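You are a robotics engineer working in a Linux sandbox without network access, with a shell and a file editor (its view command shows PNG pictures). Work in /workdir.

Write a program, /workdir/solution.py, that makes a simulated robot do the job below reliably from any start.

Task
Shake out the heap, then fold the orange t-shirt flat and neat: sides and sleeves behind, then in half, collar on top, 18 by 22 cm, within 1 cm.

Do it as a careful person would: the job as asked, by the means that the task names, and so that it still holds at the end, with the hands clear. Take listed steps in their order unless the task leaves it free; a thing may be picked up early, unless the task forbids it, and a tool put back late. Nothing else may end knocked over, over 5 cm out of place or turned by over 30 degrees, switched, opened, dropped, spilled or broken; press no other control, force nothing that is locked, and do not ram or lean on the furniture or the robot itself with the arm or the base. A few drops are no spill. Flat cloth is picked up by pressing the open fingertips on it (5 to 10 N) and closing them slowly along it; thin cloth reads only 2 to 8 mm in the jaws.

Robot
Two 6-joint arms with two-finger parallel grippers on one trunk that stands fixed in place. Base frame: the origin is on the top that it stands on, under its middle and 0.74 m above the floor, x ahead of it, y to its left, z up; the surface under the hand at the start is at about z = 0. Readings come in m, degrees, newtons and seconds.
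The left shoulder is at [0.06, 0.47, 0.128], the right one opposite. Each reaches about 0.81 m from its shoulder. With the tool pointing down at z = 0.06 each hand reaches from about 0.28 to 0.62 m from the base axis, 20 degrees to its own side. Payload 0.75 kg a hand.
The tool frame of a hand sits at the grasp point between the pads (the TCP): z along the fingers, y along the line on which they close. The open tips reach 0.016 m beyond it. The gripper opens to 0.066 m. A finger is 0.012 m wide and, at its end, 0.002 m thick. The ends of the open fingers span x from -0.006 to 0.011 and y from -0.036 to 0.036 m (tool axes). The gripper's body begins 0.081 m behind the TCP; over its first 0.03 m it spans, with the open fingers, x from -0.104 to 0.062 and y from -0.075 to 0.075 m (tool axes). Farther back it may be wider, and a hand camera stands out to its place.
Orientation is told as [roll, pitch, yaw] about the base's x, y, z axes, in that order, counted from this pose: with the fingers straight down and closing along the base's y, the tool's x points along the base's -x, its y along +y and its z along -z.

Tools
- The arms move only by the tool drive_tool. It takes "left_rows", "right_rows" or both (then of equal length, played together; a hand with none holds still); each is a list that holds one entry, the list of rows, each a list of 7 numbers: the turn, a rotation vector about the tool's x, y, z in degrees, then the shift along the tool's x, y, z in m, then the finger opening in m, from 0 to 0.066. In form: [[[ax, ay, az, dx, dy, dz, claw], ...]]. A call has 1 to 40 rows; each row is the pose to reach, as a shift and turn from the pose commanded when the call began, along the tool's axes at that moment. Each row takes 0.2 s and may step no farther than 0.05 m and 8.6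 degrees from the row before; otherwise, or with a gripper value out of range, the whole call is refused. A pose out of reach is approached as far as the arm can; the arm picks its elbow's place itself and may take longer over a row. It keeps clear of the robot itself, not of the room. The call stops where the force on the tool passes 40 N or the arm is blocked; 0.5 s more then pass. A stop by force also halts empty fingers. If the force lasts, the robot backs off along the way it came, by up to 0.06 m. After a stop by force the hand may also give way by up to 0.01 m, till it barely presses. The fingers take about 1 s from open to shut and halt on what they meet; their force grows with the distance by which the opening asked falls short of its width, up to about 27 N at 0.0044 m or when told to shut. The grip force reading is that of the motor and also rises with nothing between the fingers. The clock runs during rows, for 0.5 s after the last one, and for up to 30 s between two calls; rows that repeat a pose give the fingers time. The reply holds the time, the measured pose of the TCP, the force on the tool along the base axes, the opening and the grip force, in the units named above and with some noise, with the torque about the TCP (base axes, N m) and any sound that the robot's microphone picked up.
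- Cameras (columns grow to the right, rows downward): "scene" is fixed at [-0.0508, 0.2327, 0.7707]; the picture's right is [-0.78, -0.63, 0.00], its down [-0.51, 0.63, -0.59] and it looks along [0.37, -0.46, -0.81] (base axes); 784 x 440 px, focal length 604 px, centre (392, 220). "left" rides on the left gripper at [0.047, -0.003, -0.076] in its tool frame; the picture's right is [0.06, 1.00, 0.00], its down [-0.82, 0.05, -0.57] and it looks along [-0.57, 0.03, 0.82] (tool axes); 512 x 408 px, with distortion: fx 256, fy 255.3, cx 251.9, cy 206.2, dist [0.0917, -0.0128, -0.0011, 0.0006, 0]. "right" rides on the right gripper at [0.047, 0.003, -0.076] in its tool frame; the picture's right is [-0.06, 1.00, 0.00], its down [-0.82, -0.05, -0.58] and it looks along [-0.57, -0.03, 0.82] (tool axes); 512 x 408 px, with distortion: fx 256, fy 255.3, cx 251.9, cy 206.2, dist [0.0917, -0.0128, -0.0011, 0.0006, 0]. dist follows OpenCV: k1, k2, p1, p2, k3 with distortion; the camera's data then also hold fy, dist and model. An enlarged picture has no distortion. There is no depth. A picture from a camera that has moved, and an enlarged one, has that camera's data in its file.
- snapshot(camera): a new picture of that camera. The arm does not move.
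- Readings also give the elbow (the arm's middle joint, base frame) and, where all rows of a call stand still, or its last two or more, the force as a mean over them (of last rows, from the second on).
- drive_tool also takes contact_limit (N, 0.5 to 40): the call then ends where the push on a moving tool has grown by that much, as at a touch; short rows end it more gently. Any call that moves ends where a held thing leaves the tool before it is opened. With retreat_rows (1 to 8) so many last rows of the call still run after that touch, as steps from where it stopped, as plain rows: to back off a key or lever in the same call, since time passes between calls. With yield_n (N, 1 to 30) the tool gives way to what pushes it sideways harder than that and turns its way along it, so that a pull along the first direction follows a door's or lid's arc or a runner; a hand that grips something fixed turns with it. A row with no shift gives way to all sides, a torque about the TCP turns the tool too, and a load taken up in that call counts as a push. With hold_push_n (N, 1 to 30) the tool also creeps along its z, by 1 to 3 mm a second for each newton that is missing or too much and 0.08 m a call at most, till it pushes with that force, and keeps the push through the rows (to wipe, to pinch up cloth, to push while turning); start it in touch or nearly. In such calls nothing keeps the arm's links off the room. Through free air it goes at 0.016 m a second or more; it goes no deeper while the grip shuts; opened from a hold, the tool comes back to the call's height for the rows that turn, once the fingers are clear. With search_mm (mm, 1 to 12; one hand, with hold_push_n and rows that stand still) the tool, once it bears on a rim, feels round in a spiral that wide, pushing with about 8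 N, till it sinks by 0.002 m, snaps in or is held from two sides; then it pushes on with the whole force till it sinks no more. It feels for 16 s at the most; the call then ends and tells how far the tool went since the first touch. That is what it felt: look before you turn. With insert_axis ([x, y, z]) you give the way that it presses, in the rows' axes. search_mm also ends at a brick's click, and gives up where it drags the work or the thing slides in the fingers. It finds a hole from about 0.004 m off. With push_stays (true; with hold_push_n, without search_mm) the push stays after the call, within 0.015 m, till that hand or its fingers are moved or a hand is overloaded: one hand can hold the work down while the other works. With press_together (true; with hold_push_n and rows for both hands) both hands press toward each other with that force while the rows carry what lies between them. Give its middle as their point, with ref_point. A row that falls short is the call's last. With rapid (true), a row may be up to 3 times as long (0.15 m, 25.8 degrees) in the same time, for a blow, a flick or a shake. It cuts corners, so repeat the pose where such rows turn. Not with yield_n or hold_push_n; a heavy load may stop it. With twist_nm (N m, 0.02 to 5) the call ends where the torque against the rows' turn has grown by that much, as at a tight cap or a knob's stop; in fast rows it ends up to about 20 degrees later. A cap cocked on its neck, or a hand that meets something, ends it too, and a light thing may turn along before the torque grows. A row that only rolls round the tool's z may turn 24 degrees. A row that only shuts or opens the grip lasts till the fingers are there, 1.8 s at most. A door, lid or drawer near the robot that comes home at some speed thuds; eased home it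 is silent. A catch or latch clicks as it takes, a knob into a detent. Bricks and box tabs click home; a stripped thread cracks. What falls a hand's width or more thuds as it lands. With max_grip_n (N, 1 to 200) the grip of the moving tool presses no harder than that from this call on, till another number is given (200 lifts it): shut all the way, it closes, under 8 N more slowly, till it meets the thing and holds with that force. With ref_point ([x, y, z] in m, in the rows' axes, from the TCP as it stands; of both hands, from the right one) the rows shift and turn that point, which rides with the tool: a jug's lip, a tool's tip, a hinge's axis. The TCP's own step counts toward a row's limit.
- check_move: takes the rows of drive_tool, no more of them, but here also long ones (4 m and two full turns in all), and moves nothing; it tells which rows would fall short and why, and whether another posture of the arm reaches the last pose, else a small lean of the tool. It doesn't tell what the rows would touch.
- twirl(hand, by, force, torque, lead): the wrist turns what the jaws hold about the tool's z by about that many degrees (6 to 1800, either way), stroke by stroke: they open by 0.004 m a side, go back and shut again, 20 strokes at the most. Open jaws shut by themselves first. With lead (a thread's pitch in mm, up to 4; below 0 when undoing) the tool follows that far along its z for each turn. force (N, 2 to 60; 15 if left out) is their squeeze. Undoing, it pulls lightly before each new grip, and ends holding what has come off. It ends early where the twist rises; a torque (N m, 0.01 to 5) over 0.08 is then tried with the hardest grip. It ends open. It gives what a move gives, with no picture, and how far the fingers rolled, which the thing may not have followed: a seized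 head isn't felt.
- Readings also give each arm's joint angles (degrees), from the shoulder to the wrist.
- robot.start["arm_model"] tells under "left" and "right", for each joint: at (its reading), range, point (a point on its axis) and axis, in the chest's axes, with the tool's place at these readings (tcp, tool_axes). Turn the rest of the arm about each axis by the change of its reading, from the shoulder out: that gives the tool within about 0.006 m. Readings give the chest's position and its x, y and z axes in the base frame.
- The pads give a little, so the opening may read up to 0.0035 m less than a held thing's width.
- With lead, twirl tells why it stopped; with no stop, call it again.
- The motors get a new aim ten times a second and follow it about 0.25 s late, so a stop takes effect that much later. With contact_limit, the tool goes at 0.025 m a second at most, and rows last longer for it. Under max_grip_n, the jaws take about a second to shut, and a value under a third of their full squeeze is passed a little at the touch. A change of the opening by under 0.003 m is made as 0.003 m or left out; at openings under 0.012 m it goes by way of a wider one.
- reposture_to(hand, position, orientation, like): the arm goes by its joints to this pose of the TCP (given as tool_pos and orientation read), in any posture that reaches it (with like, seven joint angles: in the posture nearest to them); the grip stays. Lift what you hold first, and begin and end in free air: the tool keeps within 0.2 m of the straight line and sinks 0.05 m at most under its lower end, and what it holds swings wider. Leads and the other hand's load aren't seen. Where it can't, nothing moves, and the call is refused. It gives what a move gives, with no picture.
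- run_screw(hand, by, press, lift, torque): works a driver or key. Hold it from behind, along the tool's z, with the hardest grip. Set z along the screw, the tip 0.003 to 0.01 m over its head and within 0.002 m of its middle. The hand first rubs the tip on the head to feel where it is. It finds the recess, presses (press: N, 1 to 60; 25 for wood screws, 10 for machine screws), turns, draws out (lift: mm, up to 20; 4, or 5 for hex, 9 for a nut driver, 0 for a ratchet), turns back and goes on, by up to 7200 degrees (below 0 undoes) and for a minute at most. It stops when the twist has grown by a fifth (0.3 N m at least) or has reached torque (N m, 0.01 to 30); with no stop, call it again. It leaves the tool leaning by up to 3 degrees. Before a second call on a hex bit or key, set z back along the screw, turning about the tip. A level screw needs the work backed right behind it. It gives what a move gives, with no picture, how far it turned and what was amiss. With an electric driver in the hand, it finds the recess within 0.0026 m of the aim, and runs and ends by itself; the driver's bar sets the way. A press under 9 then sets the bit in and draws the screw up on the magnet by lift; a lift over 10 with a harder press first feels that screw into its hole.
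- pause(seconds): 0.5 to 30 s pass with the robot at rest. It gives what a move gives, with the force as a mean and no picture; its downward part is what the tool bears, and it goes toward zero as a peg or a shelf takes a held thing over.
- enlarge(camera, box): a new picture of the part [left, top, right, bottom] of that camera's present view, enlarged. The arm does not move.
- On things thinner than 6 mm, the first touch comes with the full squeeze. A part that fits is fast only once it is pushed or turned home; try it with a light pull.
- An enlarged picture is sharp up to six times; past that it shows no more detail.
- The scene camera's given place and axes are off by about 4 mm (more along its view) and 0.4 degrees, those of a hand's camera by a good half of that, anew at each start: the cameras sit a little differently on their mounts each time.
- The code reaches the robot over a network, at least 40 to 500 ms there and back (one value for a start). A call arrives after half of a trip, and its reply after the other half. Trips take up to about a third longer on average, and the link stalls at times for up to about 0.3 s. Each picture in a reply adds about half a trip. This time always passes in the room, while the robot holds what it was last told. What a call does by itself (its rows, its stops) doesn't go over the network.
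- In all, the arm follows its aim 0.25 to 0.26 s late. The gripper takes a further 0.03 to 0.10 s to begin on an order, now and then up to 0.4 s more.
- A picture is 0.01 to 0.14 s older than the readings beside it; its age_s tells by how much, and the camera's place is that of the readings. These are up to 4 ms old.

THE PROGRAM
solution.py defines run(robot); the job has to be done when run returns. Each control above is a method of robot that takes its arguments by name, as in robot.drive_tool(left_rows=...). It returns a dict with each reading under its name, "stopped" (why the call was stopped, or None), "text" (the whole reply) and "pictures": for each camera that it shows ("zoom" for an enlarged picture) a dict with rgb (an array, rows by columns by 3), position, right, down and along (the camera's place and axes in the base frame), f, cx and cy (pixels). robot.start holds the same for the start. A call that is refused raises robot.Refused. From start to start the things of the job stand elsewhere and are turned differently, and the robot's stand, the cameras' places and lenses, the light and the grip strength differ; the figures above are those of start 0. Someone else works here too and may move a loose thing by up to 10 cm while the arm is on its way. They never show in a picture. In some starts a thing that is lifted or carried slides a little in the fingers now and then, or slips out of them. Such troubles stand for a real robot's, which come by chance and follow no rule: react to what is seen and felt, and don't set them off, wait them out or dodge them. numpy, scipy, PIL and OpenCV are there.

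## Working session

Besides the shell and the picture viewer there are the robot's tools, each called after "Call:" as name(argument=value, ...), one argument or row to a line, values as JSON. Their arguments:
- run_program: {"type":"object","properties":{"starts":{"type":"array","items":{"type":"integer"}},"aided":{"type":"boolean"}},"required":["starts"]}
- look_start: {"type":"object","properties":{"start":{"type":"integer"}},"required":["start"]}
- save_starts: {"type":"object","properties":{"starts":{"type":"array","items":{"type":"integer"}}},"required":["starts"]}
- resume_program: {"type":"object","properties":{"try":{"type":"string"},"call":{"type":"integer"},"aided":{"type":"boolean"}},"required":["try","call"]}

Start 0 reads:
time: 0.0
left_tool_pos: [0.2859, 0.0372, 0.2576]
left_orientation: [1.1, 0.6, -0.5]
left_force: [-1.1, 1.1, -1.3]
left_wrist_torque: [-0.06, 0.02, 0.01]
left_width: 0.0659
left_finger_force: 0.1
left_joint angles: [62.4, 33.1, 0.0, 35.2, 0.1, 113.0, 61.9]
left_elbow: [0.1591, 0.2801, 0.347]
right_tool_pos: [0.319, -0.2703, 0.2733]
right_orientation: [-0.6, 0.9, 0.2]
right_force: [0.7, 0.5, 0.1]
right_wrist_torque: [-0.02, 0.0, 0.03]
right_width: 0.0659
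right_finger_force: 0.1
right_joint angles: [37.7, -4.8, 0.0, 87.0, 0.1, 99.0, 37.4]
right_elbow: [0.087, -0.449, 0.4321]
chest position: [0.0001, -0.0001, 0.1279]
chest axes: [[1.0, -0.0004, 0.0], [0.0004, 1.0, 0.0], [0.0, 0.0, 1.0]]
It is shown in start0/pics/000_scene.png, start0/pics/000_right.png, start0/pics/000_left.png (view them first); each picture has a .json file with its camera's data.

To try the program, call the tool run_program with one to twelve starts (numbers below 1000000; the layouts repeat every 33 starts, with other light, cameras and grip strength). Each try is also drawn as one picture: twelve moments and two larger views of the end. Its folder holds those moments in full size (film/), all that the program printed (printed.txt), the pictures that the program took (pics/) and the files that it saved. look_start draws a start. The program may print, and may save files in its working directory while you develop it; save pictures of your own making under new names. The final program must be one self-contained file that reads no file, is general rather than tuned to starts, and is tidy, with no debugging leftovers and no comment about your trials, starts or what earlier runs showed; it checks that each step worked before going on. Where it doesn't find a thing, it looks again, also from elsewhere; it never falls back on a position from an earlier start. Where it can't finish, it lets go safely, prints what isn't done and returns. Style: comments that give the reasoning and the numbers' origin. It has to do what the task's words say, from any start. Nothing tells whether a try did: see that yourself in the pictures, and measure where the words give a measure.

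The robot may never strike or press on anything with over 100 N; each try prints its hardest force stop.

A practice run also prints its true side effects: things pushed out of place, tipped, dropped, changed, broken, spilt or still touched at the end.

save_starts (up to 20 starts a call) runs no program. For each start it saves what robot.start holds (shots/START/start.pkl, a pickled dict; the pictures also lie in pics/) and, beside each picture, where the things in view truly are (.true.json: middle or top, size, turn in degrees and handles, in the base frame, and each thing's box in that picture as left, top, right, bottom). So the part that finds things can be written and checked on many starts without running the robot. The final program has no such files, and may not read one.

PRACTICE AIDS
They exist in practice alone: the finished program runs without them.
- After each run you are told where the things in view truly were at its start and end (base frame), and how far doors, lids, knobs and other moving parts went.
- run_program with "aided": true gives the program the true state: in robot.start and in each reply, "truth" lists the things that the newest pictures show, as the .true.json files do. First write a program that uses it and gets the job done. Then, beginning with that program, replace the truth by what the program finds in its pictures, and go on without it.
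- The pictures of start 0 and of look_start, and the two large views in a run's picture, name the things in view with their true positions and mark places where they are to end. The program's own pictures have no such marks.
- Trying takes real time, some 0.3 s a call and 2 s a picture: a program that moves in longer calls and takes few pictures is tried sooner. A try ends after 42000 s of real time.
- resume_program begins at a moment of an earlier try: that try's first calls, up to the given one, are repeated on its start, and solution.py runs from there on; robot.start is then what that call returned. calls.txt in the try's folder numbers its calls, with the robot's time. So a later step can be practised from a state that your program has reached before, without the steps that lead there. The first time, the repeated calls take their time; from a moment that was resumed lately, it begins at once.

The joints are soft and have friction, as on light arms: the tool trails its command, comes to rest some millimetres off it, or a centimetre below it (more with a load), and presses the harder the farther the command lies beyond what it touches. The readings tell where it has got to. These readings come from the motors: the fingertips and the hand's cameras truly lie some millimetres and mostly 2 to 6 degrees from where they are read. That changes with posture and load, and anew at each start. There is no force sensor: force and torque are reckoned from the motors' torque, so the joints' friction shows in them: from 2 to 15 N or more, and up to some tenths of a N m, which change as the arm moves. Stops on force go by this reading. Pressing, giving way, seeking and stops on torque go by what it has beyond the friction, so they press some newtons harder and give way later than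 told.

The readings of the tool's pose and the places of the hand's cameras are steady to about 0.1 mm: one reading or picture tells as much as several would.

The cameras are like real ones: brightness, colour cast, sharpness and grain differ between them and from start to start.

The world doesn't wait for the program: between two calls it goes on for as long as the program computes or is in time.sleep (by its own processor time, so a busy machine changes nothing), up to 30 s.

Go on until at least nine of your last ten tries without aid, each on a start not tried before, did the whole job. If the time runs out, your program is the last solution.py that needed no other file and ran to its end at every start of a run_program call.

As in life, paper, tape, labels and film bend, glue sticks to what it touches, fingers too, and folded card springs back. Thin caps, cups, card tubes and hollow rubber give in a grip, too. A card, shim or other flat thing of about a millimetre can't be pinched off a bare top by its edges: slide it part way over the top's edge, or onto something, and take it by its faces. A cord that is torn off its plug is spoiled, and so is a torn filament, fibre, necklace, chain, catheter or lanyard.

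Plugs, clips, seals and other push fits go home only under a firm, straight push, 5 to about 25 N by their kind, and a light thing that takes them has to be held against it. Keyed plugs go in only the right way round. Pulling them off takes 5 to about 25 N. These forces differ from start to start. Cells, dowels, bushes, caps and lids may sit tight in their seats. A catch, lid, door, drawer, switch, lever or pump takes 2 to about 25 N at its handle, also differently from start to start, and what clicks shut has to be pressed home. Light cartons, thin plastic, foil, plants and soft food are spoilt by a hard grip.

```bash
cd /workdir; ls -laR . | head -50; nproc; free -g; python3 -V; pip list 2>/dev/null | head -50; cat start0/pics/*.json
```

```text
.:
total 16
drwxr-xr-x  4 agent agent 4096 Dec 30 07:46 .
drwxr-xr-x 22 root  root  4096 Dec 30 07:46 ..
drwxr-xr-x  2 agent agent 4096 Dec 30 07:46 pics
drwxr-xr-x  3 agent agent 4096 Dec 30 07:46 start0

./pics:
total 8
drwxr-xr-x 2 agent agent 4096 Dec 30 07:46 .
drwxr-xr-x 4 agent agent 4096 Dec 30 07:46 ..

./start0:
total 12
drwxr-xr-x 3 agent agent 4096 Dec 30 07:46 .
drwxr-xr-x 4 agent agent 4096 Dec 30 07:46 ..
drwxr-xr-x 2 agent agent 4096 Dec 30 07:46 pics

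./start0/pics:
total 856
drwxr-xr-x 2 agent agent   4096 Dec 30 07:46 .
drwxr-xr-x 3 agent agent   4096 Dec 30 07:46 ..
-rw-r--r-- 1 agent agent    276 Jan  1  1970 000_left.json
-rw-r--r-- 1 agent agent 222002 Jan  1  1970 000_left.png
-rw-r--r-- 1 agent agent    280 Jan  1  1970 000_right.json
-rw-r--r-- 1 agent agent 223541 Jan  1  1970 000_right.png
-rw-r--r-- 1 agent agent    198 Jan  1  1970 000_scene.json
-rw-r--r-- 1 agent agent 403818 Jan  1  1970 000_scene.png
2
               total        used        free      shared  buff/cache   available
Mem:               3           0           3           0           0           3
Swap:              0           0           0
Python 3.13.15
{"position": [0.2388, 0.0336, 0.3334], "right": [-0.0506, 0.9985, 0.0207], "down": [0.8232, 0.0299, 0.567], "along": [0.5656, 0.0457, -0.8234], "f": 256.0, "cx": 251.9, "cy": 206.2, "fy": 255.3, "dist": [0.0917, -0.0128, -0.0011, 0.0006, 0], "model": "radial", "age_s": 0.026}{"position": [0.2738, -0.2667, 0.3493], "right": [0.0561, 0.9984, -0.0116], "down": [0.8257, -0.0398, 0.5627], "along": [0.5613, -0.0412, -0.8265], "f": 256.0, "cx": 251.9, "cy": 206.2, "fy": 255.3, "dist": [0.0917, -0.0128, -0.0011, 0.0006, 0], "model": "radial", "age_s": 0.057}{"position": [-0.0508, 0.2327, 0.7707], "right": [-0.779, -0.627, 0.0], "down": [-0.5052, 0.6277, -0.5923], "along": [0.3714, -0.4614, -0.8057], "f": 604.4, "cx": 392.0, "cy": 220.0, "age_s": 0.025}
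```

View /workdir/start0/pics/000_scene.png

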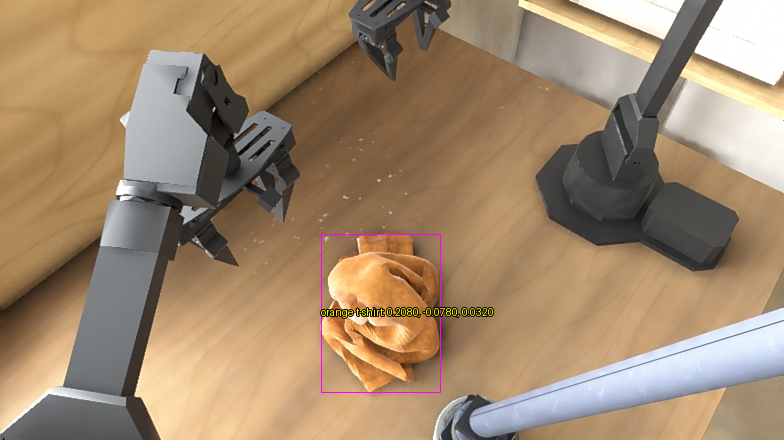

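View /workdir/start0/pics/000_left.png

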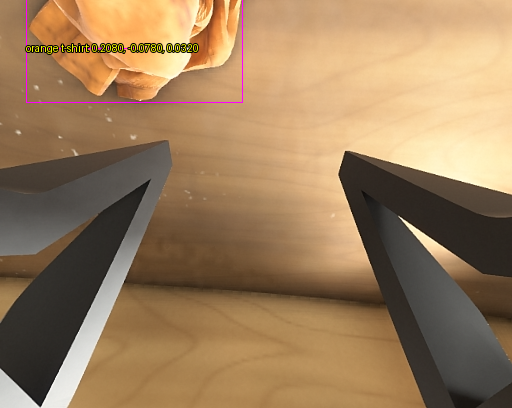

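View /workdir/start0/pics/000_right.png

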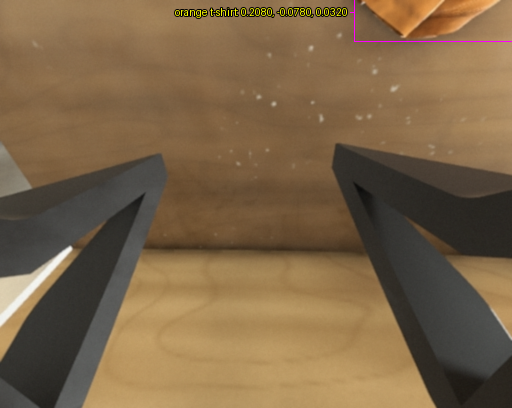

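Call:
save_starts(
  starts=[0,1,2,3,4,5,6,7,8,9,10,11],
)

```text
shots/0: start.pkl, pics/000_scene.true.json, pics/000_right.true.json, pics/000_left.true.json
shots/1: start.pkl, pics/000_scene.true.json, pics/000_right.true.json, pics/000_left.true.json
shots/2: start.pkl, pics/000_scene.true.json, pics/000_right.true.json, pics/000_left.true.json
shots/3: start.pkl, pics/000_scene.true.json, pics/000_right.true.json, pics/000_left.true.json
shots/4: start.pkl, pics/000_scene.true.json, pics/000_right.true.json, pics/000_left.true.json
shots/5: start.pkl, pics/000_scene.true.json, pics/000_right.true.json, pics/000_left.true.json
shots/6: start.pkl, pics/000_scene.true.json, pics/000_right.true.json, pics/000_left.true.json
shots/7: start.pkl, pics/000_scene.true.json, pics/000_right.true.json, pics/000_left.true.json
shots/8: start.pkl, pics/000_scene.true.json, pics/000_right.true.json, pics/000_left.true.json
shots/9: start.pkl, pics/000_scene.true.json, pics/000_right.true.json, pics/000_left.true.json
shots/10: start.pkl, pics/000_scene.true.json, pics/000_right.true.json, pics/000_left.true.json
shots/11: start.pkl, pics/000_scene.true.json, pics/000_right.true.json, pics/000_left.true.json
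```

Call:
look_start(
  start=1,
)

```text
time: 0.0
left_tool_pos: [0.3342, 0.1162, 0.2662]
left_orientation: [1.0, 0.7, -0.2]
left_force: [1.1, 0.9, 0.4]
left_wrist_torque: [0.01, 0.03, 0.01]
left_width: 0.066
left_finger_force: 0.0
left_joint angles: [52.2, 20.8, 0.0, 54.0, 0.0, 106.5, 52.0]
left_elbow: [0.16, 0.3421, 0.387]
right_tool_pos: [0.2997, -0.1872, 0.2851]
right_orientation: [-0.7, 0.7, 0.3]
right_force: [0.0, -0.5, -0.2]
right_wrist_torque: [0.0, 0.02, 0.01]
right_width: 0.066
right_finger_force: 0.3
right_joint angles: [49.7, 4.1, 0.0, 74.0, 0.1, 102.9, 49.3]
right_elbow: [0.1119, -0.408, 0.423]
chest position: [0.0, 0.0001, 0.1279]
chest axes: [[1.0, -0.0004, 0.0], [0.0004, 1.0, 0.0], [0.0, 0.0, 1.0]]
pictures: runs/002_start1/pics/000_scene.png, runs/002_start1/pics/000_right.png, runs/002_start1/pics/000_left.png
```

View /tmp/m.png

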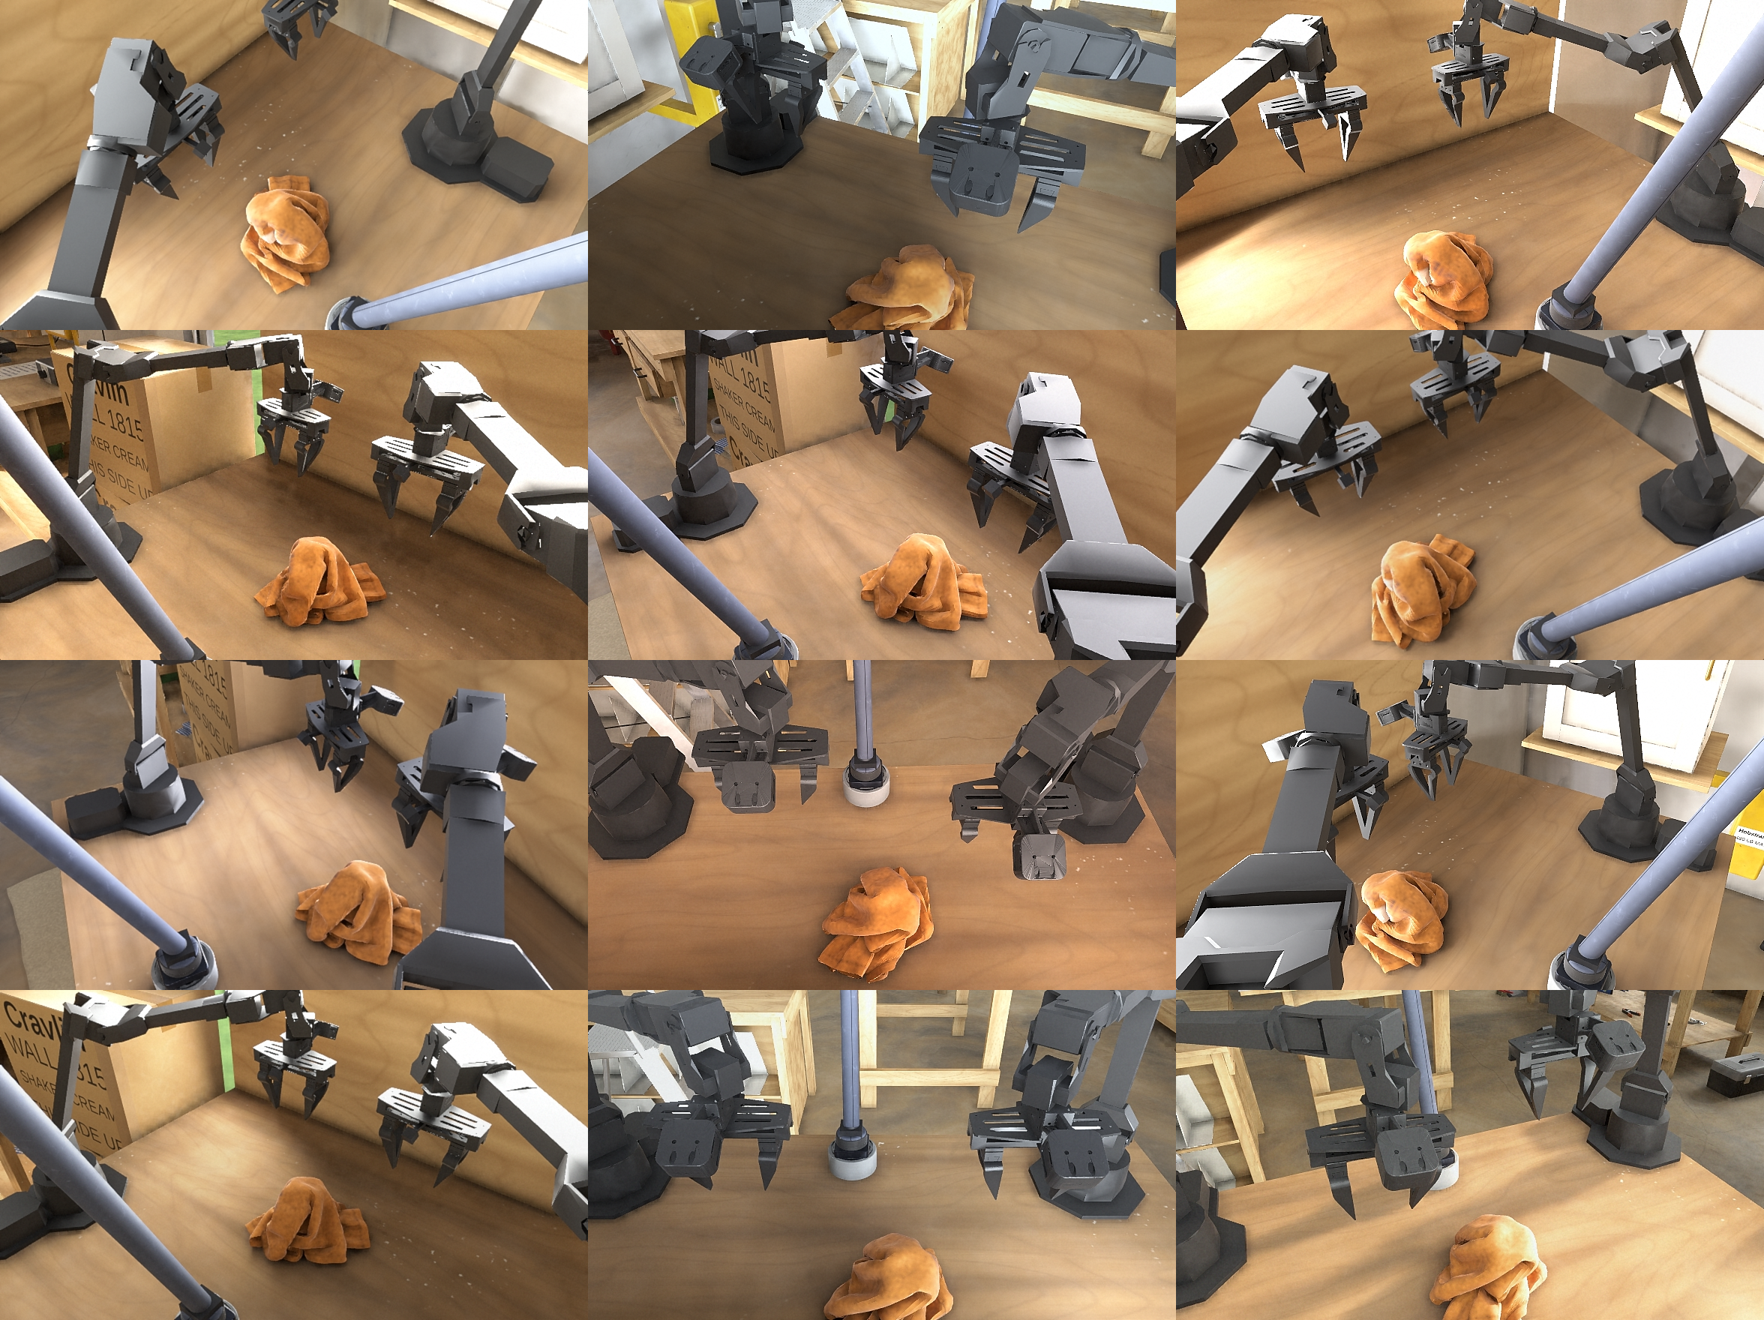

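Call:
save_starts(
  starts=[12,13,14,15,16,17,18,19,20,21,22,23,24,25,26,27,28,29,30,31],
)

```text
shots/12: start.pkl, pics/000_scene.true.json, pics/000_right.true.json, pics/000_left.true.json
shots/13: start.pkl, pics/000_scene.true.json, pics/000_right.true.json, pics/000_left.true.json
shots/14: start.pkl, pics/000_scene.true.json, pics/000_right.true.json, pics/000_left.true.json
shots/15: start.pkl, pics/000_scene.true.json, pics/000_right.true.json, pics/000_left.true.json
shots/16: start.pkl, pics/000_scene.true.json, pics/000_right.true.json, pics/000_left.true.json
shots/17: start.pkl, pics/000_scene.true.json, pics/000_right.true.json, pics/000_left.true.json
shots/18: start.pkl, pics/000_scene.true.json, pics/000_right.true.json, pics/000_left.true.json
shots/19: start.pkl, pics/000_scene.true.json, pics/000_right.true.json, pics/000_left.true.json
shots/20: start.pkl, pics/000_scene.true.json, pics/000_right.true.json, pics/000_left.true.json
shots/21: start.pkl, pics/000_scene.true.json, pics/000_right.true.json, pics/000_left.true.json
shots/22: start.pkl, pics/000_scene.true.json, pics/000_right.true.json, pics/000_left.true.json
shots/23: start.pkl, pics/000_scene.true.json, pics/000_right.true.json, pics/000_left.true.json
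shots/24: start.pkl, pics/000_scene.true.json, pics/000_right.true.json, pics/000_left.true.json
shots/25: start.pkl, pics/000_scene.true.json, pics/000_right.true.json, pics/000_left.true.json
shots/26: start.pkl, pics/000_scene.true.json, pics/000_right.true.json, pics/000_left.true.json
shots/27: start.pkl, pics/000_scene.true.json, pics/000_right.true.json, pics/000_left.true.json
shots/28: start.pkl, pics/000_scene.true.json, pics/000_right.true.json, pics/000_left.true.json
shots/29: start.pkl, pics/000_scene.true.json, pics/000_right.true.json, pics/000_left.true.json
shots/30: start.pkl, pics/000_scene.true.json, pics/000_right.true.json, pics/000_left.true.json
shots/31: start.pkl, pics/000_scene.true.json, pics/000_right.true.json, pics/000_left.true.json
```

```bash
cd /workdir; python3 -c "
import json,numpy as np
for i in range(32):
    t=json.load(open(f'shots/{i}/pics/000_scene.true.json'))['things']
    c=json.load(open(f'shots/{i}/pics/000_scene.json'))
    s=t[0]; d=np.array(s['neck'])-s['centre']
    print(i,len(t),s['centre'],s['top_z'],s['lies_open'],round(np.degrees(np.arctan2(d[1],d[0]))),round(np.linalg.norm(d),3),s['box'],c['position'],c['f'])
"
python3 -c "
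from PIL import Image
ims=[Image.open(f'shots/{i}/pics/000_scene.png') for i in range(12,32)]
W,H=ims[0].size
m=Image.new('RGB',(W*4,H*5))
for i,im in enumerate(ims): m.paste(im,((i%4)*W,(i//4)*H))
m=m.resize((W*4*3//5,H*5*3//5))
m.save('/tmp/m.png')
"; python3 -c "import mujoco; print(mujoco.__version__)"; for m in numba torch jax sklearn skimage; do python3 -c "import $m; print('$m ok')" 2>&1 | tail -1; done
```

```text
0 1 [0.208, -0.078, 0.032] 0.111 0.21 -19 0.091 [321, 234, 440, 392] [-0.0508, 0.2327, 0.7707] 604.4
1 1 [0.302, 0.021, 0.032] 0.111 0.21 2 0.091 [320, 326, 516, 440] [0.7029, 0.1703, 0.6003] 604.4
2 1 [0.203, 0.095, 0.032] 0.111 0.2 -8 0.091 [291, 307, 423, 440] [-0.295, 0.3954, 0.6051] 604.4
3 1 [0.303, 0.026, 0.032] 0.111 0.21 -1 0.09 [338, 275, 516, 396] [-0.1923, -0.4055, 0.581] 604.4
4 1 [0.304, -0.003, 0.032] 0.111 0.21 -13 0.09 [362, 271, 533, 401] [-0.086, -0.4222, 0.6434] 604.4
5 1 [0.22, 0.104, 0.032] 0.111 0.2 -35 0.091 [261, 272, 401, 426] [-0.1638, 0.2753, 0.7519] 604.4
6 1 [0.315, -0.018, 0.032] 0.111 0.2 -15 0.091 [393, 267, 563, 407] [-0.0004, -0.4237, 0.6959] 604.4
7 1 [0.313, 0.021, 0.032] 0.111 0.2 -7 0.092 [305, 275, 461, 431] [0.6611, 0.0091, 0.7364] 604.4
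8 1 [0.336, 0.028, 0.032] 0.111 0.21 -26 0.09 [239, 280, 363, 418] [-0.0802, 0.4707, 0.6415] 604.4
9 1 [0.279, 0.018, 0.032] 0.111 0.21 -21 0.091 [327, 249, 494, 365] [-0.2285, -0.3472, 0.6543] 604.4
10 1 [0.337, 0.076, 0.032] 0.111 0.21 3 0.091 [314, 324, 487, 440] [0.7693, 0.0535, 0.5895] 604.4
11 1 [0.293, -0.008, 0.032] 0.111 0.21 -9 0.091 [338, 299, 495, 440] [0.7251, -0.2313, 0.5754] 604.4
12 1 [0.194, -0.088, 0.032] 0.111 0.21 -17 0.091 [393, 284, 564, 419] [-0.2125, -0.5123, 0.6331] 604.4
13 1 [0.33, 0.01, 0.032] 0.111 0.21 -38 0.091 [347, 305, 503, 440] [0.564, -0.2545, 0.7021] 604.4
14 1 [0.261, -0.063, 0.032] 0.111 0.21 -39 0.092 [372, 293, 549, 440] [-0.1072, -0.3901, 0.6435] 604.4
15 1 [0.194, 0.081, 0.032] 0.111 0.21 9 0.091 [303, 276, 484, 405] [-0.0278, -0.4402, 0.6203] 604.4
16 1 [0.253, 0.056, 0.032] 0.111 0.21 -14 0.091 [295, 275, 423, 412] [-0.2553, 0.3397, 0.6716] 604.4
17 1 [0.304, 0.056, 0.032] 0.111 0.21 -7 0.091 [358, 244, 532, 372] [-0.0161, -0.2839, 0.7219] 604.4
18 1 [0.234, 0.025, 0.032] 0.111 0.2 -27 0.091 [304, 289, 480, 431] [-0.1308, -0.3876, 0.6177] 604.4
19 1 [0.334, 0.101, 0.032] 0.111 0.21 -30 0.091 [229, 281, 365, 419] [-0.1975, 0.353, 0.6809] 604.4
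20 1 [0.257, 0.031, 0.032] 0.111 0.21 -9 0.091 [264, 260, 388, 419] [-0.0995, 0.3174, 0.7277] 604.4
21 1 [0.285, 0.051, 0.032] 0.111 0.2 -23 0.091 [312, 276, 436, 398] [-0.2865, 0.4247, 0.6228] 604.4
22 1 [0.236, 0.07, 0.032] 0.111 0.21 -8 0.091 [284, 299, 416, 440] [-0.2156, 0.3409, 0.6296] 604.4
23 1 [0.333, 0.027, 0.032] 0.111 0.21 -31 0.092 [280, 283, 407, 420] [-0.0708, 0.478, 0.6424] 604.4
24 1 [0.303, 0.001, 0.032] 0.111 0.2 8 0.091 [281, 288, 454, 412] [-0.2437, -0.4323, 0.5304] 604.4
25 1 [0.264, -0.094, 0.032] 0.111 0.21 -22 0.091 [282, 259, 401, 398] [-0.1058, 0.3477, 0.6581] 604.4
26 1 [0.267, 0.017, 0.032] 0.111 0.21 -9 0.091 [254, 278, 382, 433] [-0.1168, 0.369, 0.6639] 604.4
27 1 [0.328, 0.039, 0.032] 0.111 0.21 -15 0.091 [258, 241, 379, 391] [-0.0769, 0.2846, 0.7634] 604.4
28 1 [0.29, -0.021, 0.032] 0.111 0.21 -7 0.091 [275, 280, 398, 421] [-0.1419, 0.3728, 0.6544] 604.4
29 1 [0.194, 0.043, 0.032] 0.111 0.2 -4 0.091 [297, 265, 434, 427] [-0.0061, 0.3772, 0.7552] 604.4
30 1 [0.312, 0.037, 0.032] 0.111 0.21 -26 0.091 [270, 252, 400, 398] [-0.0919, 0.2981, 0.7482] 604.4
31 1 [0.287, 0.042, 0.032] 0.111 0.21 -18 0.091 [253, 263, 373, 415] [-0.0893, 0.3615, 0.7389] 604.4
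3.10.0
ModuleNotFoundError: No module named 'numba'
ModuleNotFoundError: No module named 'torch'
ModuleNotFoundError: No module named 'jax'
ModuleNotFoundError: No module named 'sklearn'
ModuleNotFoundError: No module named 'skimage'
```

View /tmp/m.png

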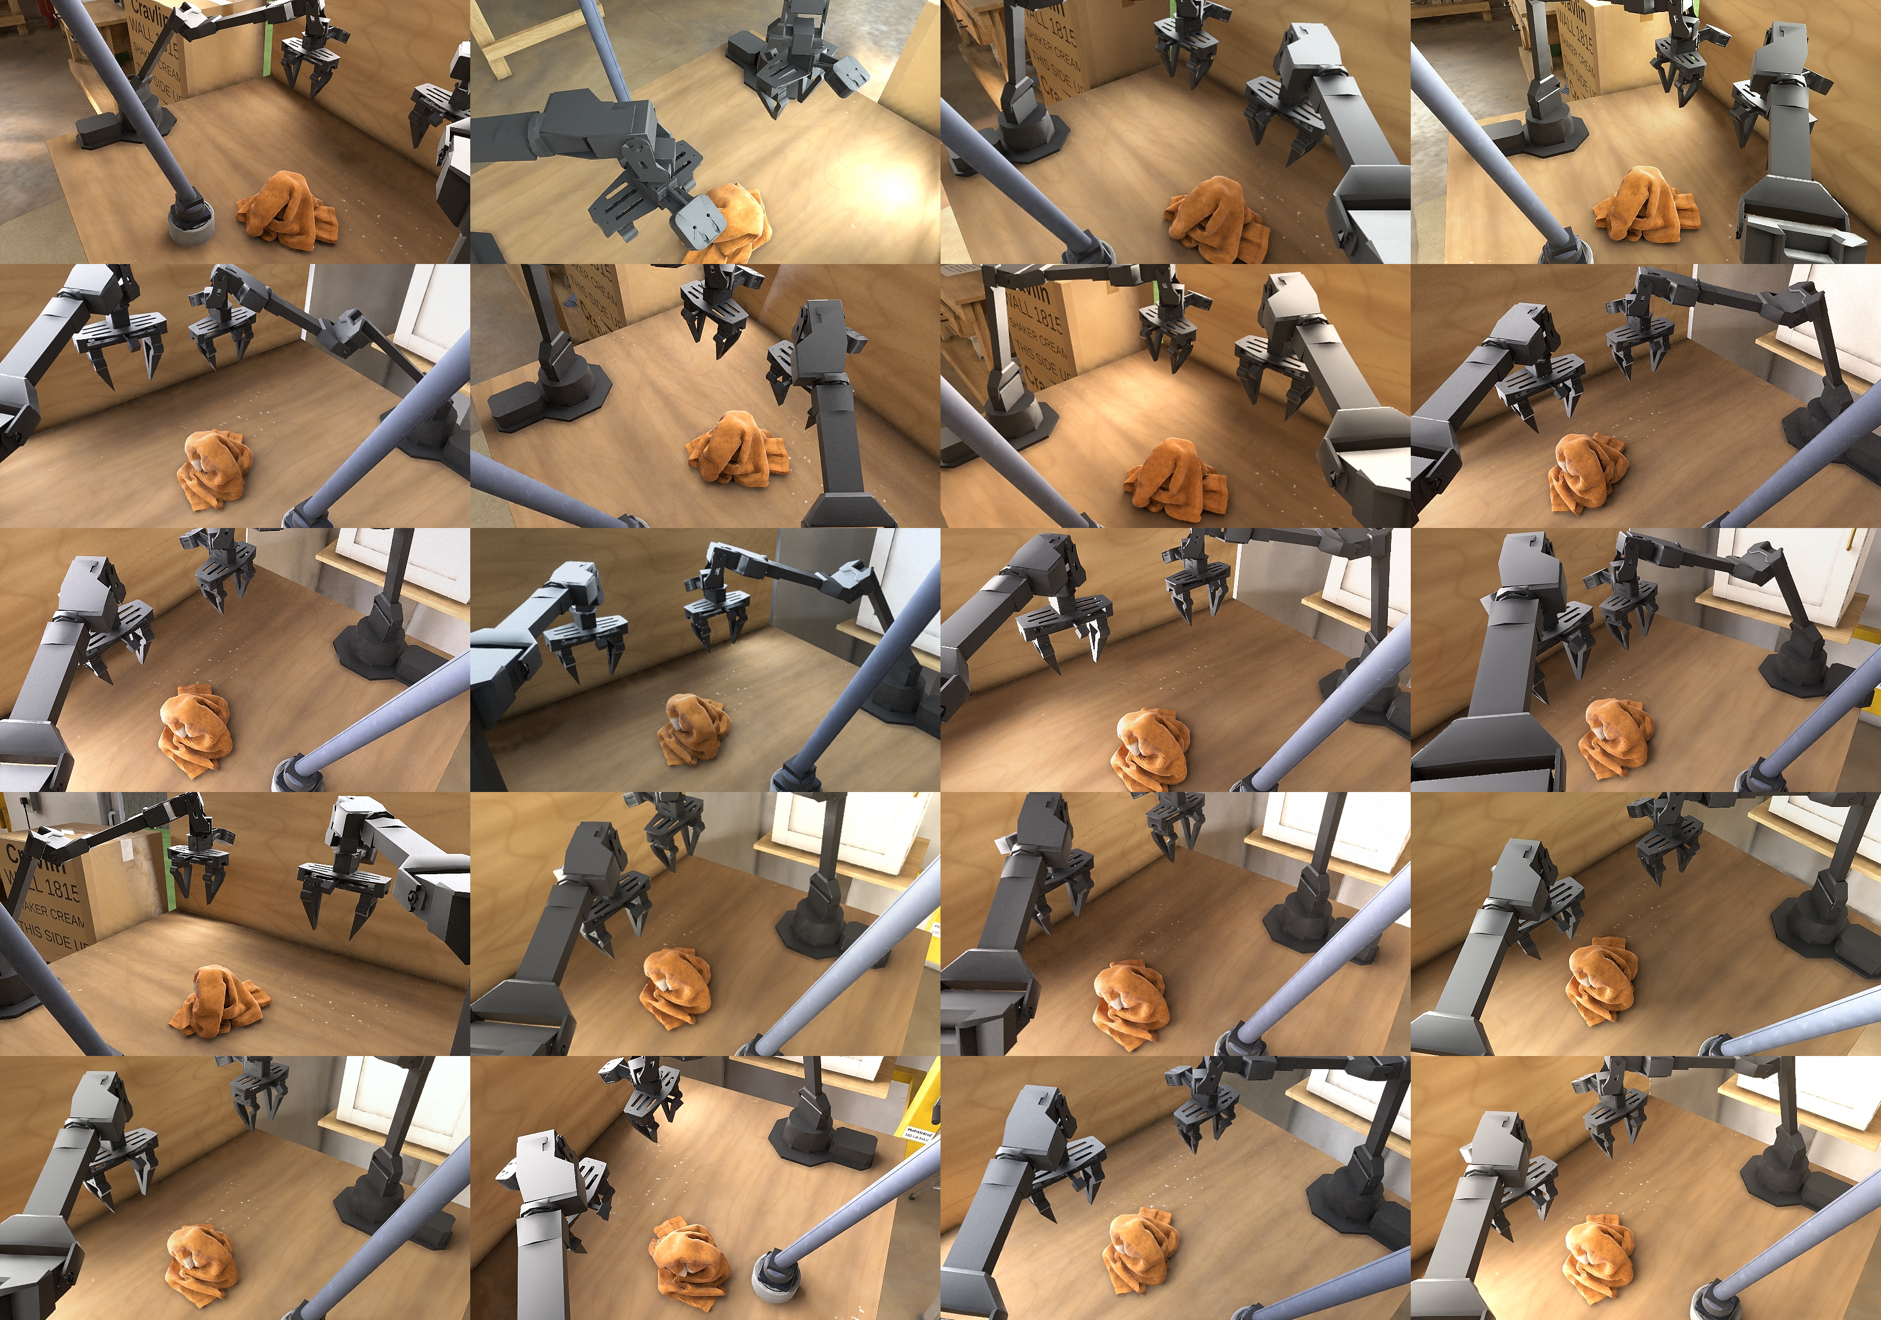

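```bash
mkdir -p /workdir/dev && cd /workdir && cat > dev/base0.py <<'EOF'
import time, os, pickle
import numpy as np, cv2
from scipy.spatial.transform import Rotation as Rot, Slerp
R0 = np.diag([-1., 1., -1.])
def ori(roll=0, pitch=0, yaw=0):
    return Rot.from_euler('xyz', [roll, pitch, yaw], degrees=True).as_matrix() @ R0
def rpy(R):
    return Rot.from_matrix(R @ R0).as_euler('xyz', degrees=True)
class Bot:
    def __init__(s, robot):
        s.r = robot; s.last = robot.start; s.cmd = {}; s.w = {}; s.n = 0
        for h in ('left', 'right'):
            s.cmd[h] = s.pose(h); s.w[h] = 0.066 if s.last[h+'_width'] > 0.02 else 0.0
    def pose(s, h):
        return np.array(s.last[h+'_tool_pos']), ori(*s.last[h+'_orientation'])
    def say(s, tag, t0):
        r = s.last
        print(f"[{tag}] t={r.get('time')} real={time.time()-t0:.1f} stopped={r.get('stopped')} pics={list(r.get('pictures',{}))}")
        for h in ('left', 'right'):
            if h+'_tool_pos' in r:
                print('   ', h, r[h+'_tool_pos'], r[h+'_orientation'], 'F', r[h+'_force'], 'w', r[h+'_width'], r[h+'_finger_force'], 'cmd', np.round(s.cmd[h][0], 4), 'q', r.get(h+'_joint angles'))
    def rows(s, paths, tag='', **kw):
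        args = {}
        for h, path in paths.items():
            p0, Ra = s.cmd[h]
            args[h+'_rows'] = [[[*map(float, np.degrees(Rot.from_matrix(Ra.T @ R).as_rotvec())), *map(float, Ra.T @ (np.array(p)-p0)), float(w)] for p, R, w in path]]
        t0 = time.time()
        s.last = s.r.drive_tool(**args, **kw)
        for h, path in paths.items():
            s.cmd[h] = (np.array(path[-1][0], float), path[-1][1]); s.w[h] = path[-1][2]
        s.say(tag, t0)
        return s.last
    def move(s, step=0.04, hold=0, tag='', kw={}, **goals):
        n = 1; g = {}
        for h, v in goals.items():
            p, R, w = (list(v)+[None, None])[:3]
            p = s.cmd[h][0] if p is None else np.array(p, float); R = s.cmd[h][1] if R is None else R; w = s.w[h] if w is None else w
            g[h] = (p, R, w)
            n = max(n, int(np.ceil(np.linalg.norm(p-s.cmd[h][0])/step)), int(np.ceil(np.degrees(Rot.from_matrix(s.cmd[h][1].T@R).magnitude())/8)))
        paths = {}
        for h, (p, R, w) in g.items():
            p0, Ra = s.cmd[h]; rv = Rot.from_matrix(Ra.T@R).as_rotvec()
            paths[h] = [(p0+(p-p0)*min(k/n,1), Ra@Rot.from_rotvec(rv*min(k/n,1)).as_matrix(), w) for k in range(1, n+1+hold)]
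        return s.rows(paths, tag, **kw)
    def snap(s, cam, box=None):
        t0 = time.time()
        r = s.r.snapshot(camera=cam) if box is None else s.r.enlarge(camera=cam, box=box)
        print('snap', cam, box, f'{time.time()-t0:.1f}', {k: v['rgb'].shape for k, v in r['pictures'].items()})
        return r
EOF
cat dev/base0.py > solution.py; cat >> solution.py <<'EOF'
def run(robot):
    b = Bot(robot)
    print(os.getcwd(), os.path.exists('/workdir/dev/base0.py'), os.cpu_count())
    t = robot.start['truth']; print(t)
    sh = t[0] if isinstance(t, list) else t['things'][0]
    c = np.array(sh['centre'])
    r = b.move(left=([0.30, 0.30, 0.30], ori(0, 0, 0)), right=([c[0]+0.0, c[1], 0.30], ori(0, 10, 0)), hold=1)
    print(r['text']); print(r.keys()); print(r.get('truth'))
    r = b.snap('right'); print(r['text']); print(r.keys())
    r = b.snap('right', [156, 0, 356, 160]); print(r['text']); print({k:v for k,v in r['pictures']['zoom'].items() if k!='rgb'})
    r = b.snap('scene', sh['box']); print(r.get('truth'))
    b.move(right=([c[0], c[1], 0.16], ori(0, 0, 0)))
    b.move(right=([c[0], c[1], 0.06], ori(0, 0, 0)), step=0.02)
    b.move(right=(None, None, 0.0), hold=5)
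    b.snap('scene')
    b.move(right=([c[0]+0.05, c[1], 0.40], ori(0, 0, 0)), hold=3)
    b.snap('scene')
    print(b.last.get('truth'))
EOF
```

```text
(no output)
```

Call:
run_program(
  starts=[0],
  aided=true,
)

```text
start 0: the program crashed; ended at 2 s after 3 calls; force stops 0; side effects: none; picture: runs/004_start0/film.png
truly, at the start (base frame, m): orange t-shirt middle [0.208, -0.078, 0.032], its own corners (two of the hem, then the upper outer ends) [[0.128, -0.077, 0.001], [0.201, -0.074, 0.001], [0.249, -0.18, 0.001], [0.159, 0.003, 0.001]], the middle of its top edge [0.29, -0.107, 0.005], 21% lying open
truly, at the end (base frame, m): orange t-shirt middle [0.208, -0.078, 0.032], its own corners (two of the hem, then the upper outer ends) [[0.128, -0.077, 0.001], [0.201, -0.074, 0.001], [0.249, -0.18, 0.001], [0.159, 0.003, 0.001]], the middle of its top edge [0.29, -0.107, 0.005], 21% lying open
 2.2
left_tool_pos: [0.2992, 0.3021, 0.2981]
left_orientation: [-0.5, 0.2, 0.4]
left_force: [5.0, -4.2, 3.4]
left_wrist_torque: [-0.01, -0.16, 0.13]
left_width: 0.0659
left_finger_force: 0.1
left_joint angles: [34.7, -11.4, 0.0, 89.1, 0.5, 102.2, 35.2]
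left_elbow: [0.0592, 0.4709, 0.434]
right_tool_pos: [0.2097, -0.0774, 0.2992]
right_orientation: [-0.7, 9.3, 0.2]
right_force: [-4.0, -10.6, -6.9]
right_wrist_torque: [0.08, -0.08, 0.07]
right_width: 0.0659
right_finger_force: 0.0
right_joint angles: [65.3, 18.9, 0.0, 50.9, 9.0, 114.5, 68.4]
right_elbow: [0.124, -0.331, 0.393]
left joints allow a turn about the tool's z of: [210.0, -140.0]
right joints allow a turn about the tool's z of: [100.0, -240.0]
chest position: [0.0001, -0.0001, 0.1279]
chest axes: [[1.0, 0.0, 0.0], [0.0, 1.0, 0.0], [0.0, 0.0, 1.0]]
dict_keys(['stopped', 'text', 'time', 'left_tool_pos', 'left_orientation', 'left_force', 'left_wrist_torque', 'left_width', 'left_finger_force', 'left_joint angles', 'left_elbow', 'right_tool_pos', 'right_orientation', 'right_force', 'right_wrist_torque', 'right_width', 'right_finger_force', 'right_joint angles', 'right_elbow', "left joints allow a turn about the tool's z of", "right joints allow a turn about the tool's z of", 'chest position', 'chest axes', 'truth', 'pictures'])
[{'name': 'orange t-shirt', 'centre': [0.208, -0.078, 0.032], 'corners': [[0.246, -0.199, 0.008], [0.303, -0.129, 0.002], [0.144, 0.026, 0.004], [0.111, -0.02, 0.004]], 'top_z': 0.111, 'own_corners': [[0.128, -0.077, 0.001], [0.201, -0.074, 0.001], [0.249, -0.18, 0.001], [0.159, 0.003, 0.001]], 'lies_open': 0.21, 'neck': [0.29, -0.107, 0.005]}]
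snap right None 0.9 {'right': (408, 512, 3)}
taken
dict_keys(['stopped', 'text', 'taken', 'truth', 'pictures'])
snap right [156, 0, 356, 160] 0.7 {'zoom': (410, 512, 3)}
2.60 times; it has an f, cx and cy of its own
{'position': array([ 0.1758, -0.0739,  0.381 ]), 'right': array([ 0.0537,  0.9984, -0.0199]), 'down': array([ 0.8993, -0.0397,  0.4356]), 'along': array([ 0.4341, -0.0412, -0.8999]), 'f': 666.1, 'cx': 245.9, 'cy': 512.7, 'age_s': 0.053}
Traceback (most recent call last):
  File "solution.py", line 60, in run
    r = b.snap('scene', sh['box']); print(r.get('truth'))
                        ~~^^^^^^^
KeyError: 'box'
```

```bash
cd /workdir; ls -R runs/004_start0; cat runs/004_start0/printed.txt | head; cat runs/004_start0/calls.txt; sed -i "s/sh\['box'\]/[300,220,470,400]/" solution.py
```

```text
runs/004_start0:
calls.txt
film
film.png
pics
printed.txt
solution.py

runs/004_start0/film:
00_0s.png
01_0s.png
02_0s.png
03_0s.png
04_0s.png
05_0s.png
06_2s.png
07_2s.png
08_2s.png
09_2s.png
10_2s.png
11_2s.png

runs/004_start0/pics:
000_left.json
000_left.png
000_right.json
000_right.png
000_scene.json
000_scene.png
002_right.json
002_right.png
003_zoom.json
003_zoom.png
/workdir/runs/004_start0 True 2
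[{'name': 'orange t-shirt', 'centre': [0.208, -0.078, 0.032], 'corners': [[0.246, -0.199, 0.008], [0.303, -0.129, 0.002], [0.144, 0.026, 0.004], [0.111, -0.02, 0.004]], 'top_z': 0.111, 'own_corners': [[0.128, -0.077, 0.001], [0.201, -0.074, 0.001], [0.249, -0.18, 0.001], [0.159, 0.003, 0.001]], 'lies_open': 0.21, 'neck': [0.29, -0.107, 0.005]}]
[] t=2.2 real=2.8 stopped=None pics=[]
    left [0.2992, 0.3021, 0.2981] [-0.5, 0.2, 0.4] F [5.0, -4.2, 3.4] w 0.0659 0.1 cmd [0.3 0.3 0.3] q [34.7, -11.4, 0.0, 89.1, 0.5, 102.2, 35.2]
    right [0.2097, -0.0774, 0.2992] [-0.7, 9.3, 0.2] F [-4.0, -10.6, -6.9] w 0.0659 0.0 cmd [ 0.208 -0.078  0.3  ] q [65.3, 18.9, 0.0, 50.9, 9.0, 114.5, 68.4]
time: 2.2
left_tool_pos: [0.2992, 0.3021, 0.2981]
left_orientation: [-0.5, 0.2, 0.4]
left_force: [5.0, -4.2, 3.4]
left_wrist_torque: [-0.01, -0.16, 0.13]
1 2.2 s drive_tool
2 2.2 s snapshot
3 2.4 s enlarge
```

Call:
run_program(
  starts=[0],
  aided=true,
)

```text
start 0: the program ran to its end; ended at 11 s after 10 calls; force stops 0; side effects: child tee is still touched; picture: runs/005_start0/film.png
truly, at the start (base frame, m): orange t-shirt middle [0.208, -0.078, 0.032], its own corners (two of the hem, then the upper outer ends) [[0.128, -0.077, 0.001], [0.201, -0.074, 0.001], [0.249, -0.18, 0.001], [0.159, 0.003, 0.001]], the middle of its top edge [0.29, -0.107, 0.005], 21% lying open
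truly, at the end (base frame, m): orange t-shirt middle [0.237, -0.069, 0.257], its own corners (two of the hem, then the upper outer ends) [[0.169, -0.095, 0.196], [0.222, -0.082, 0.237], [0.294, -0.111, 0.182], [0.153, -0.067, 0.088]], the middle of its top edge [0.345, -0.062, 0.226], 13% lying open
60 times; it has an f, cx and cy of its own
{'position': array([ 0.1758, -0.0739,  0.381 ]), 'right': array([ 0.0537,  0.9984, -0.0199]), 'down': array([ 0.8993, -0.0397,  0.4356]), 'along': array([ 0.4341, -0.0412, -0.8999]), 'f': 666.1, 'cx': 245.9, 'cy': 512.7, 'age_s': 0.053}
snap scene [300, 220, 470, 400] 0.9 {'zoom': (440, 784, 3)}
[{'name': 'orange t-shirt', 'centre': [0.208, -0.078, 0.032], 'corners': [[0.246, -0.199, 0.008], [0.303, -0.129, 0.002], [0.144, 0.026, 0.004], [0.111, -0.02, 0.004]], 'top_z': 0.111, 'own_corners': [[0.128, -0.077, 0.001], [0.201, -0.074, 0.001], [0.249, -0.18, 0.001], [0.159, 0.003, 0.001]], 'lies_open': 0.21, 'neck': [0.29, -0.107, 0.005]}]
[] t=3.9 real=2.1 stopped=None pics=[]
    left [0.299, 0.3022, 0.298] [-0.5, 0.2, 0.4] F [5.0, -4.2, 2.8] w 0.0659 0.1 cmd [0.3 0.3 0.3] q [34.7, -11.5, 0.0, 89.2, 0.5, 102.2, 35.2]
    right [0.2103, -0.0768, 0.1548] [-1.0, 0.0, 0.0] F [3.6, 9.7, 1.2] w 0.0659 0.0 cmd [ 0.208 -0.078  0.16 ] q [69.2, 13.6, 0.0, 86.2, -0.3, 81.1, 69.3]
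[] t=5.5 real=10.1 stopped=None pics=[]
    left [0.2989, 0.3023, 0.298] [-0.4, 0.2, 0.4] F [3.5, -4.3, 2.7] w 0.0659 0.1 cmd [0.3 0.3 0.3] q [34.7, -11.5, 0.0, 89.2, 0.5, 102.2, 35.1]
    right [0.2105, -0.0759, 0.0619] [0.1, -0.6, 0.2] F [0.4, 0.1, 3.5] w 0.0659 0.1 cmd [ 0.208 -0.078  0.06 ] q [69.3, 18.4, 0.0, 97.7, -0.5, 63.6, 69.3]
[] t=8.6 real=45.4 stopped=None pics=[]
    left [0.2987, 0.3026, 0.2979] [-0.4, 0.3, 0.4] F [3.6, -3.3, 3.3] w 0.0659 0.1 cmd [0.3 0.3 0.3] q [34.7, -11.5, 0.0, 89.3, 0.5, 102.3, 35.1]
    right [0.2104, -0.0774, 0.0594] [-0.3, -0.6, 0.3] F [-1.0, -3.1, 1.1] w 0.0085 25.6 cmd [ 0.208 -0.078  0.06 ] q [69.3, 18.6, 0.0, 98.0, -0.7, 63.5, 69.3]
snap scene None 1.9 {'scene': (440, 784, 3)}
[] t=10.9 real=31.5 stopped=None pics=[]
    left [0.2987, 0.3025, 0.2979] [-0.4, 0.3, 0.4] F [3.5, -3.6, 1.7] w 0.0659 0.1 cmd [0.3 0.3 0.3] q [34.7, -11.5, 0.0, 89.3, 0.6, 102.3, 35.1]
    right [0.2467, -0.0728, 0.3384] [-0.5, -0.4, 0.4] F [-6.4, -10.5, -9.1] w 0.0085 24.6 cmd [ 0.258 -0.078  0.4  ] q [65.1, 28.8, 0.0, 25.3, -0.7, 126.2, 64.3]
snap scene None 1.7 {'scene': (440, 784, 3)}
[{'name': 'orange t-shirt', 'centre': [0.235, -0.069, 0.257], 'corners': [[0.34, -0.107, 0.236], [0.343, -0.061, 0.224], [0.129, -0.061, 0.102], [0.122, -0.088, 0.184]], 'top_z': 0.365, 'own_corners': [[0.175, -0.104, 0.196], [0.221, -0.083, 0.237], [0.292, -0.113, 0.182], [0.146, -0.06, 0.089]], 'lies_open': 0.13, 'neck': [0.343, -0.061, 0.224]}]
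```

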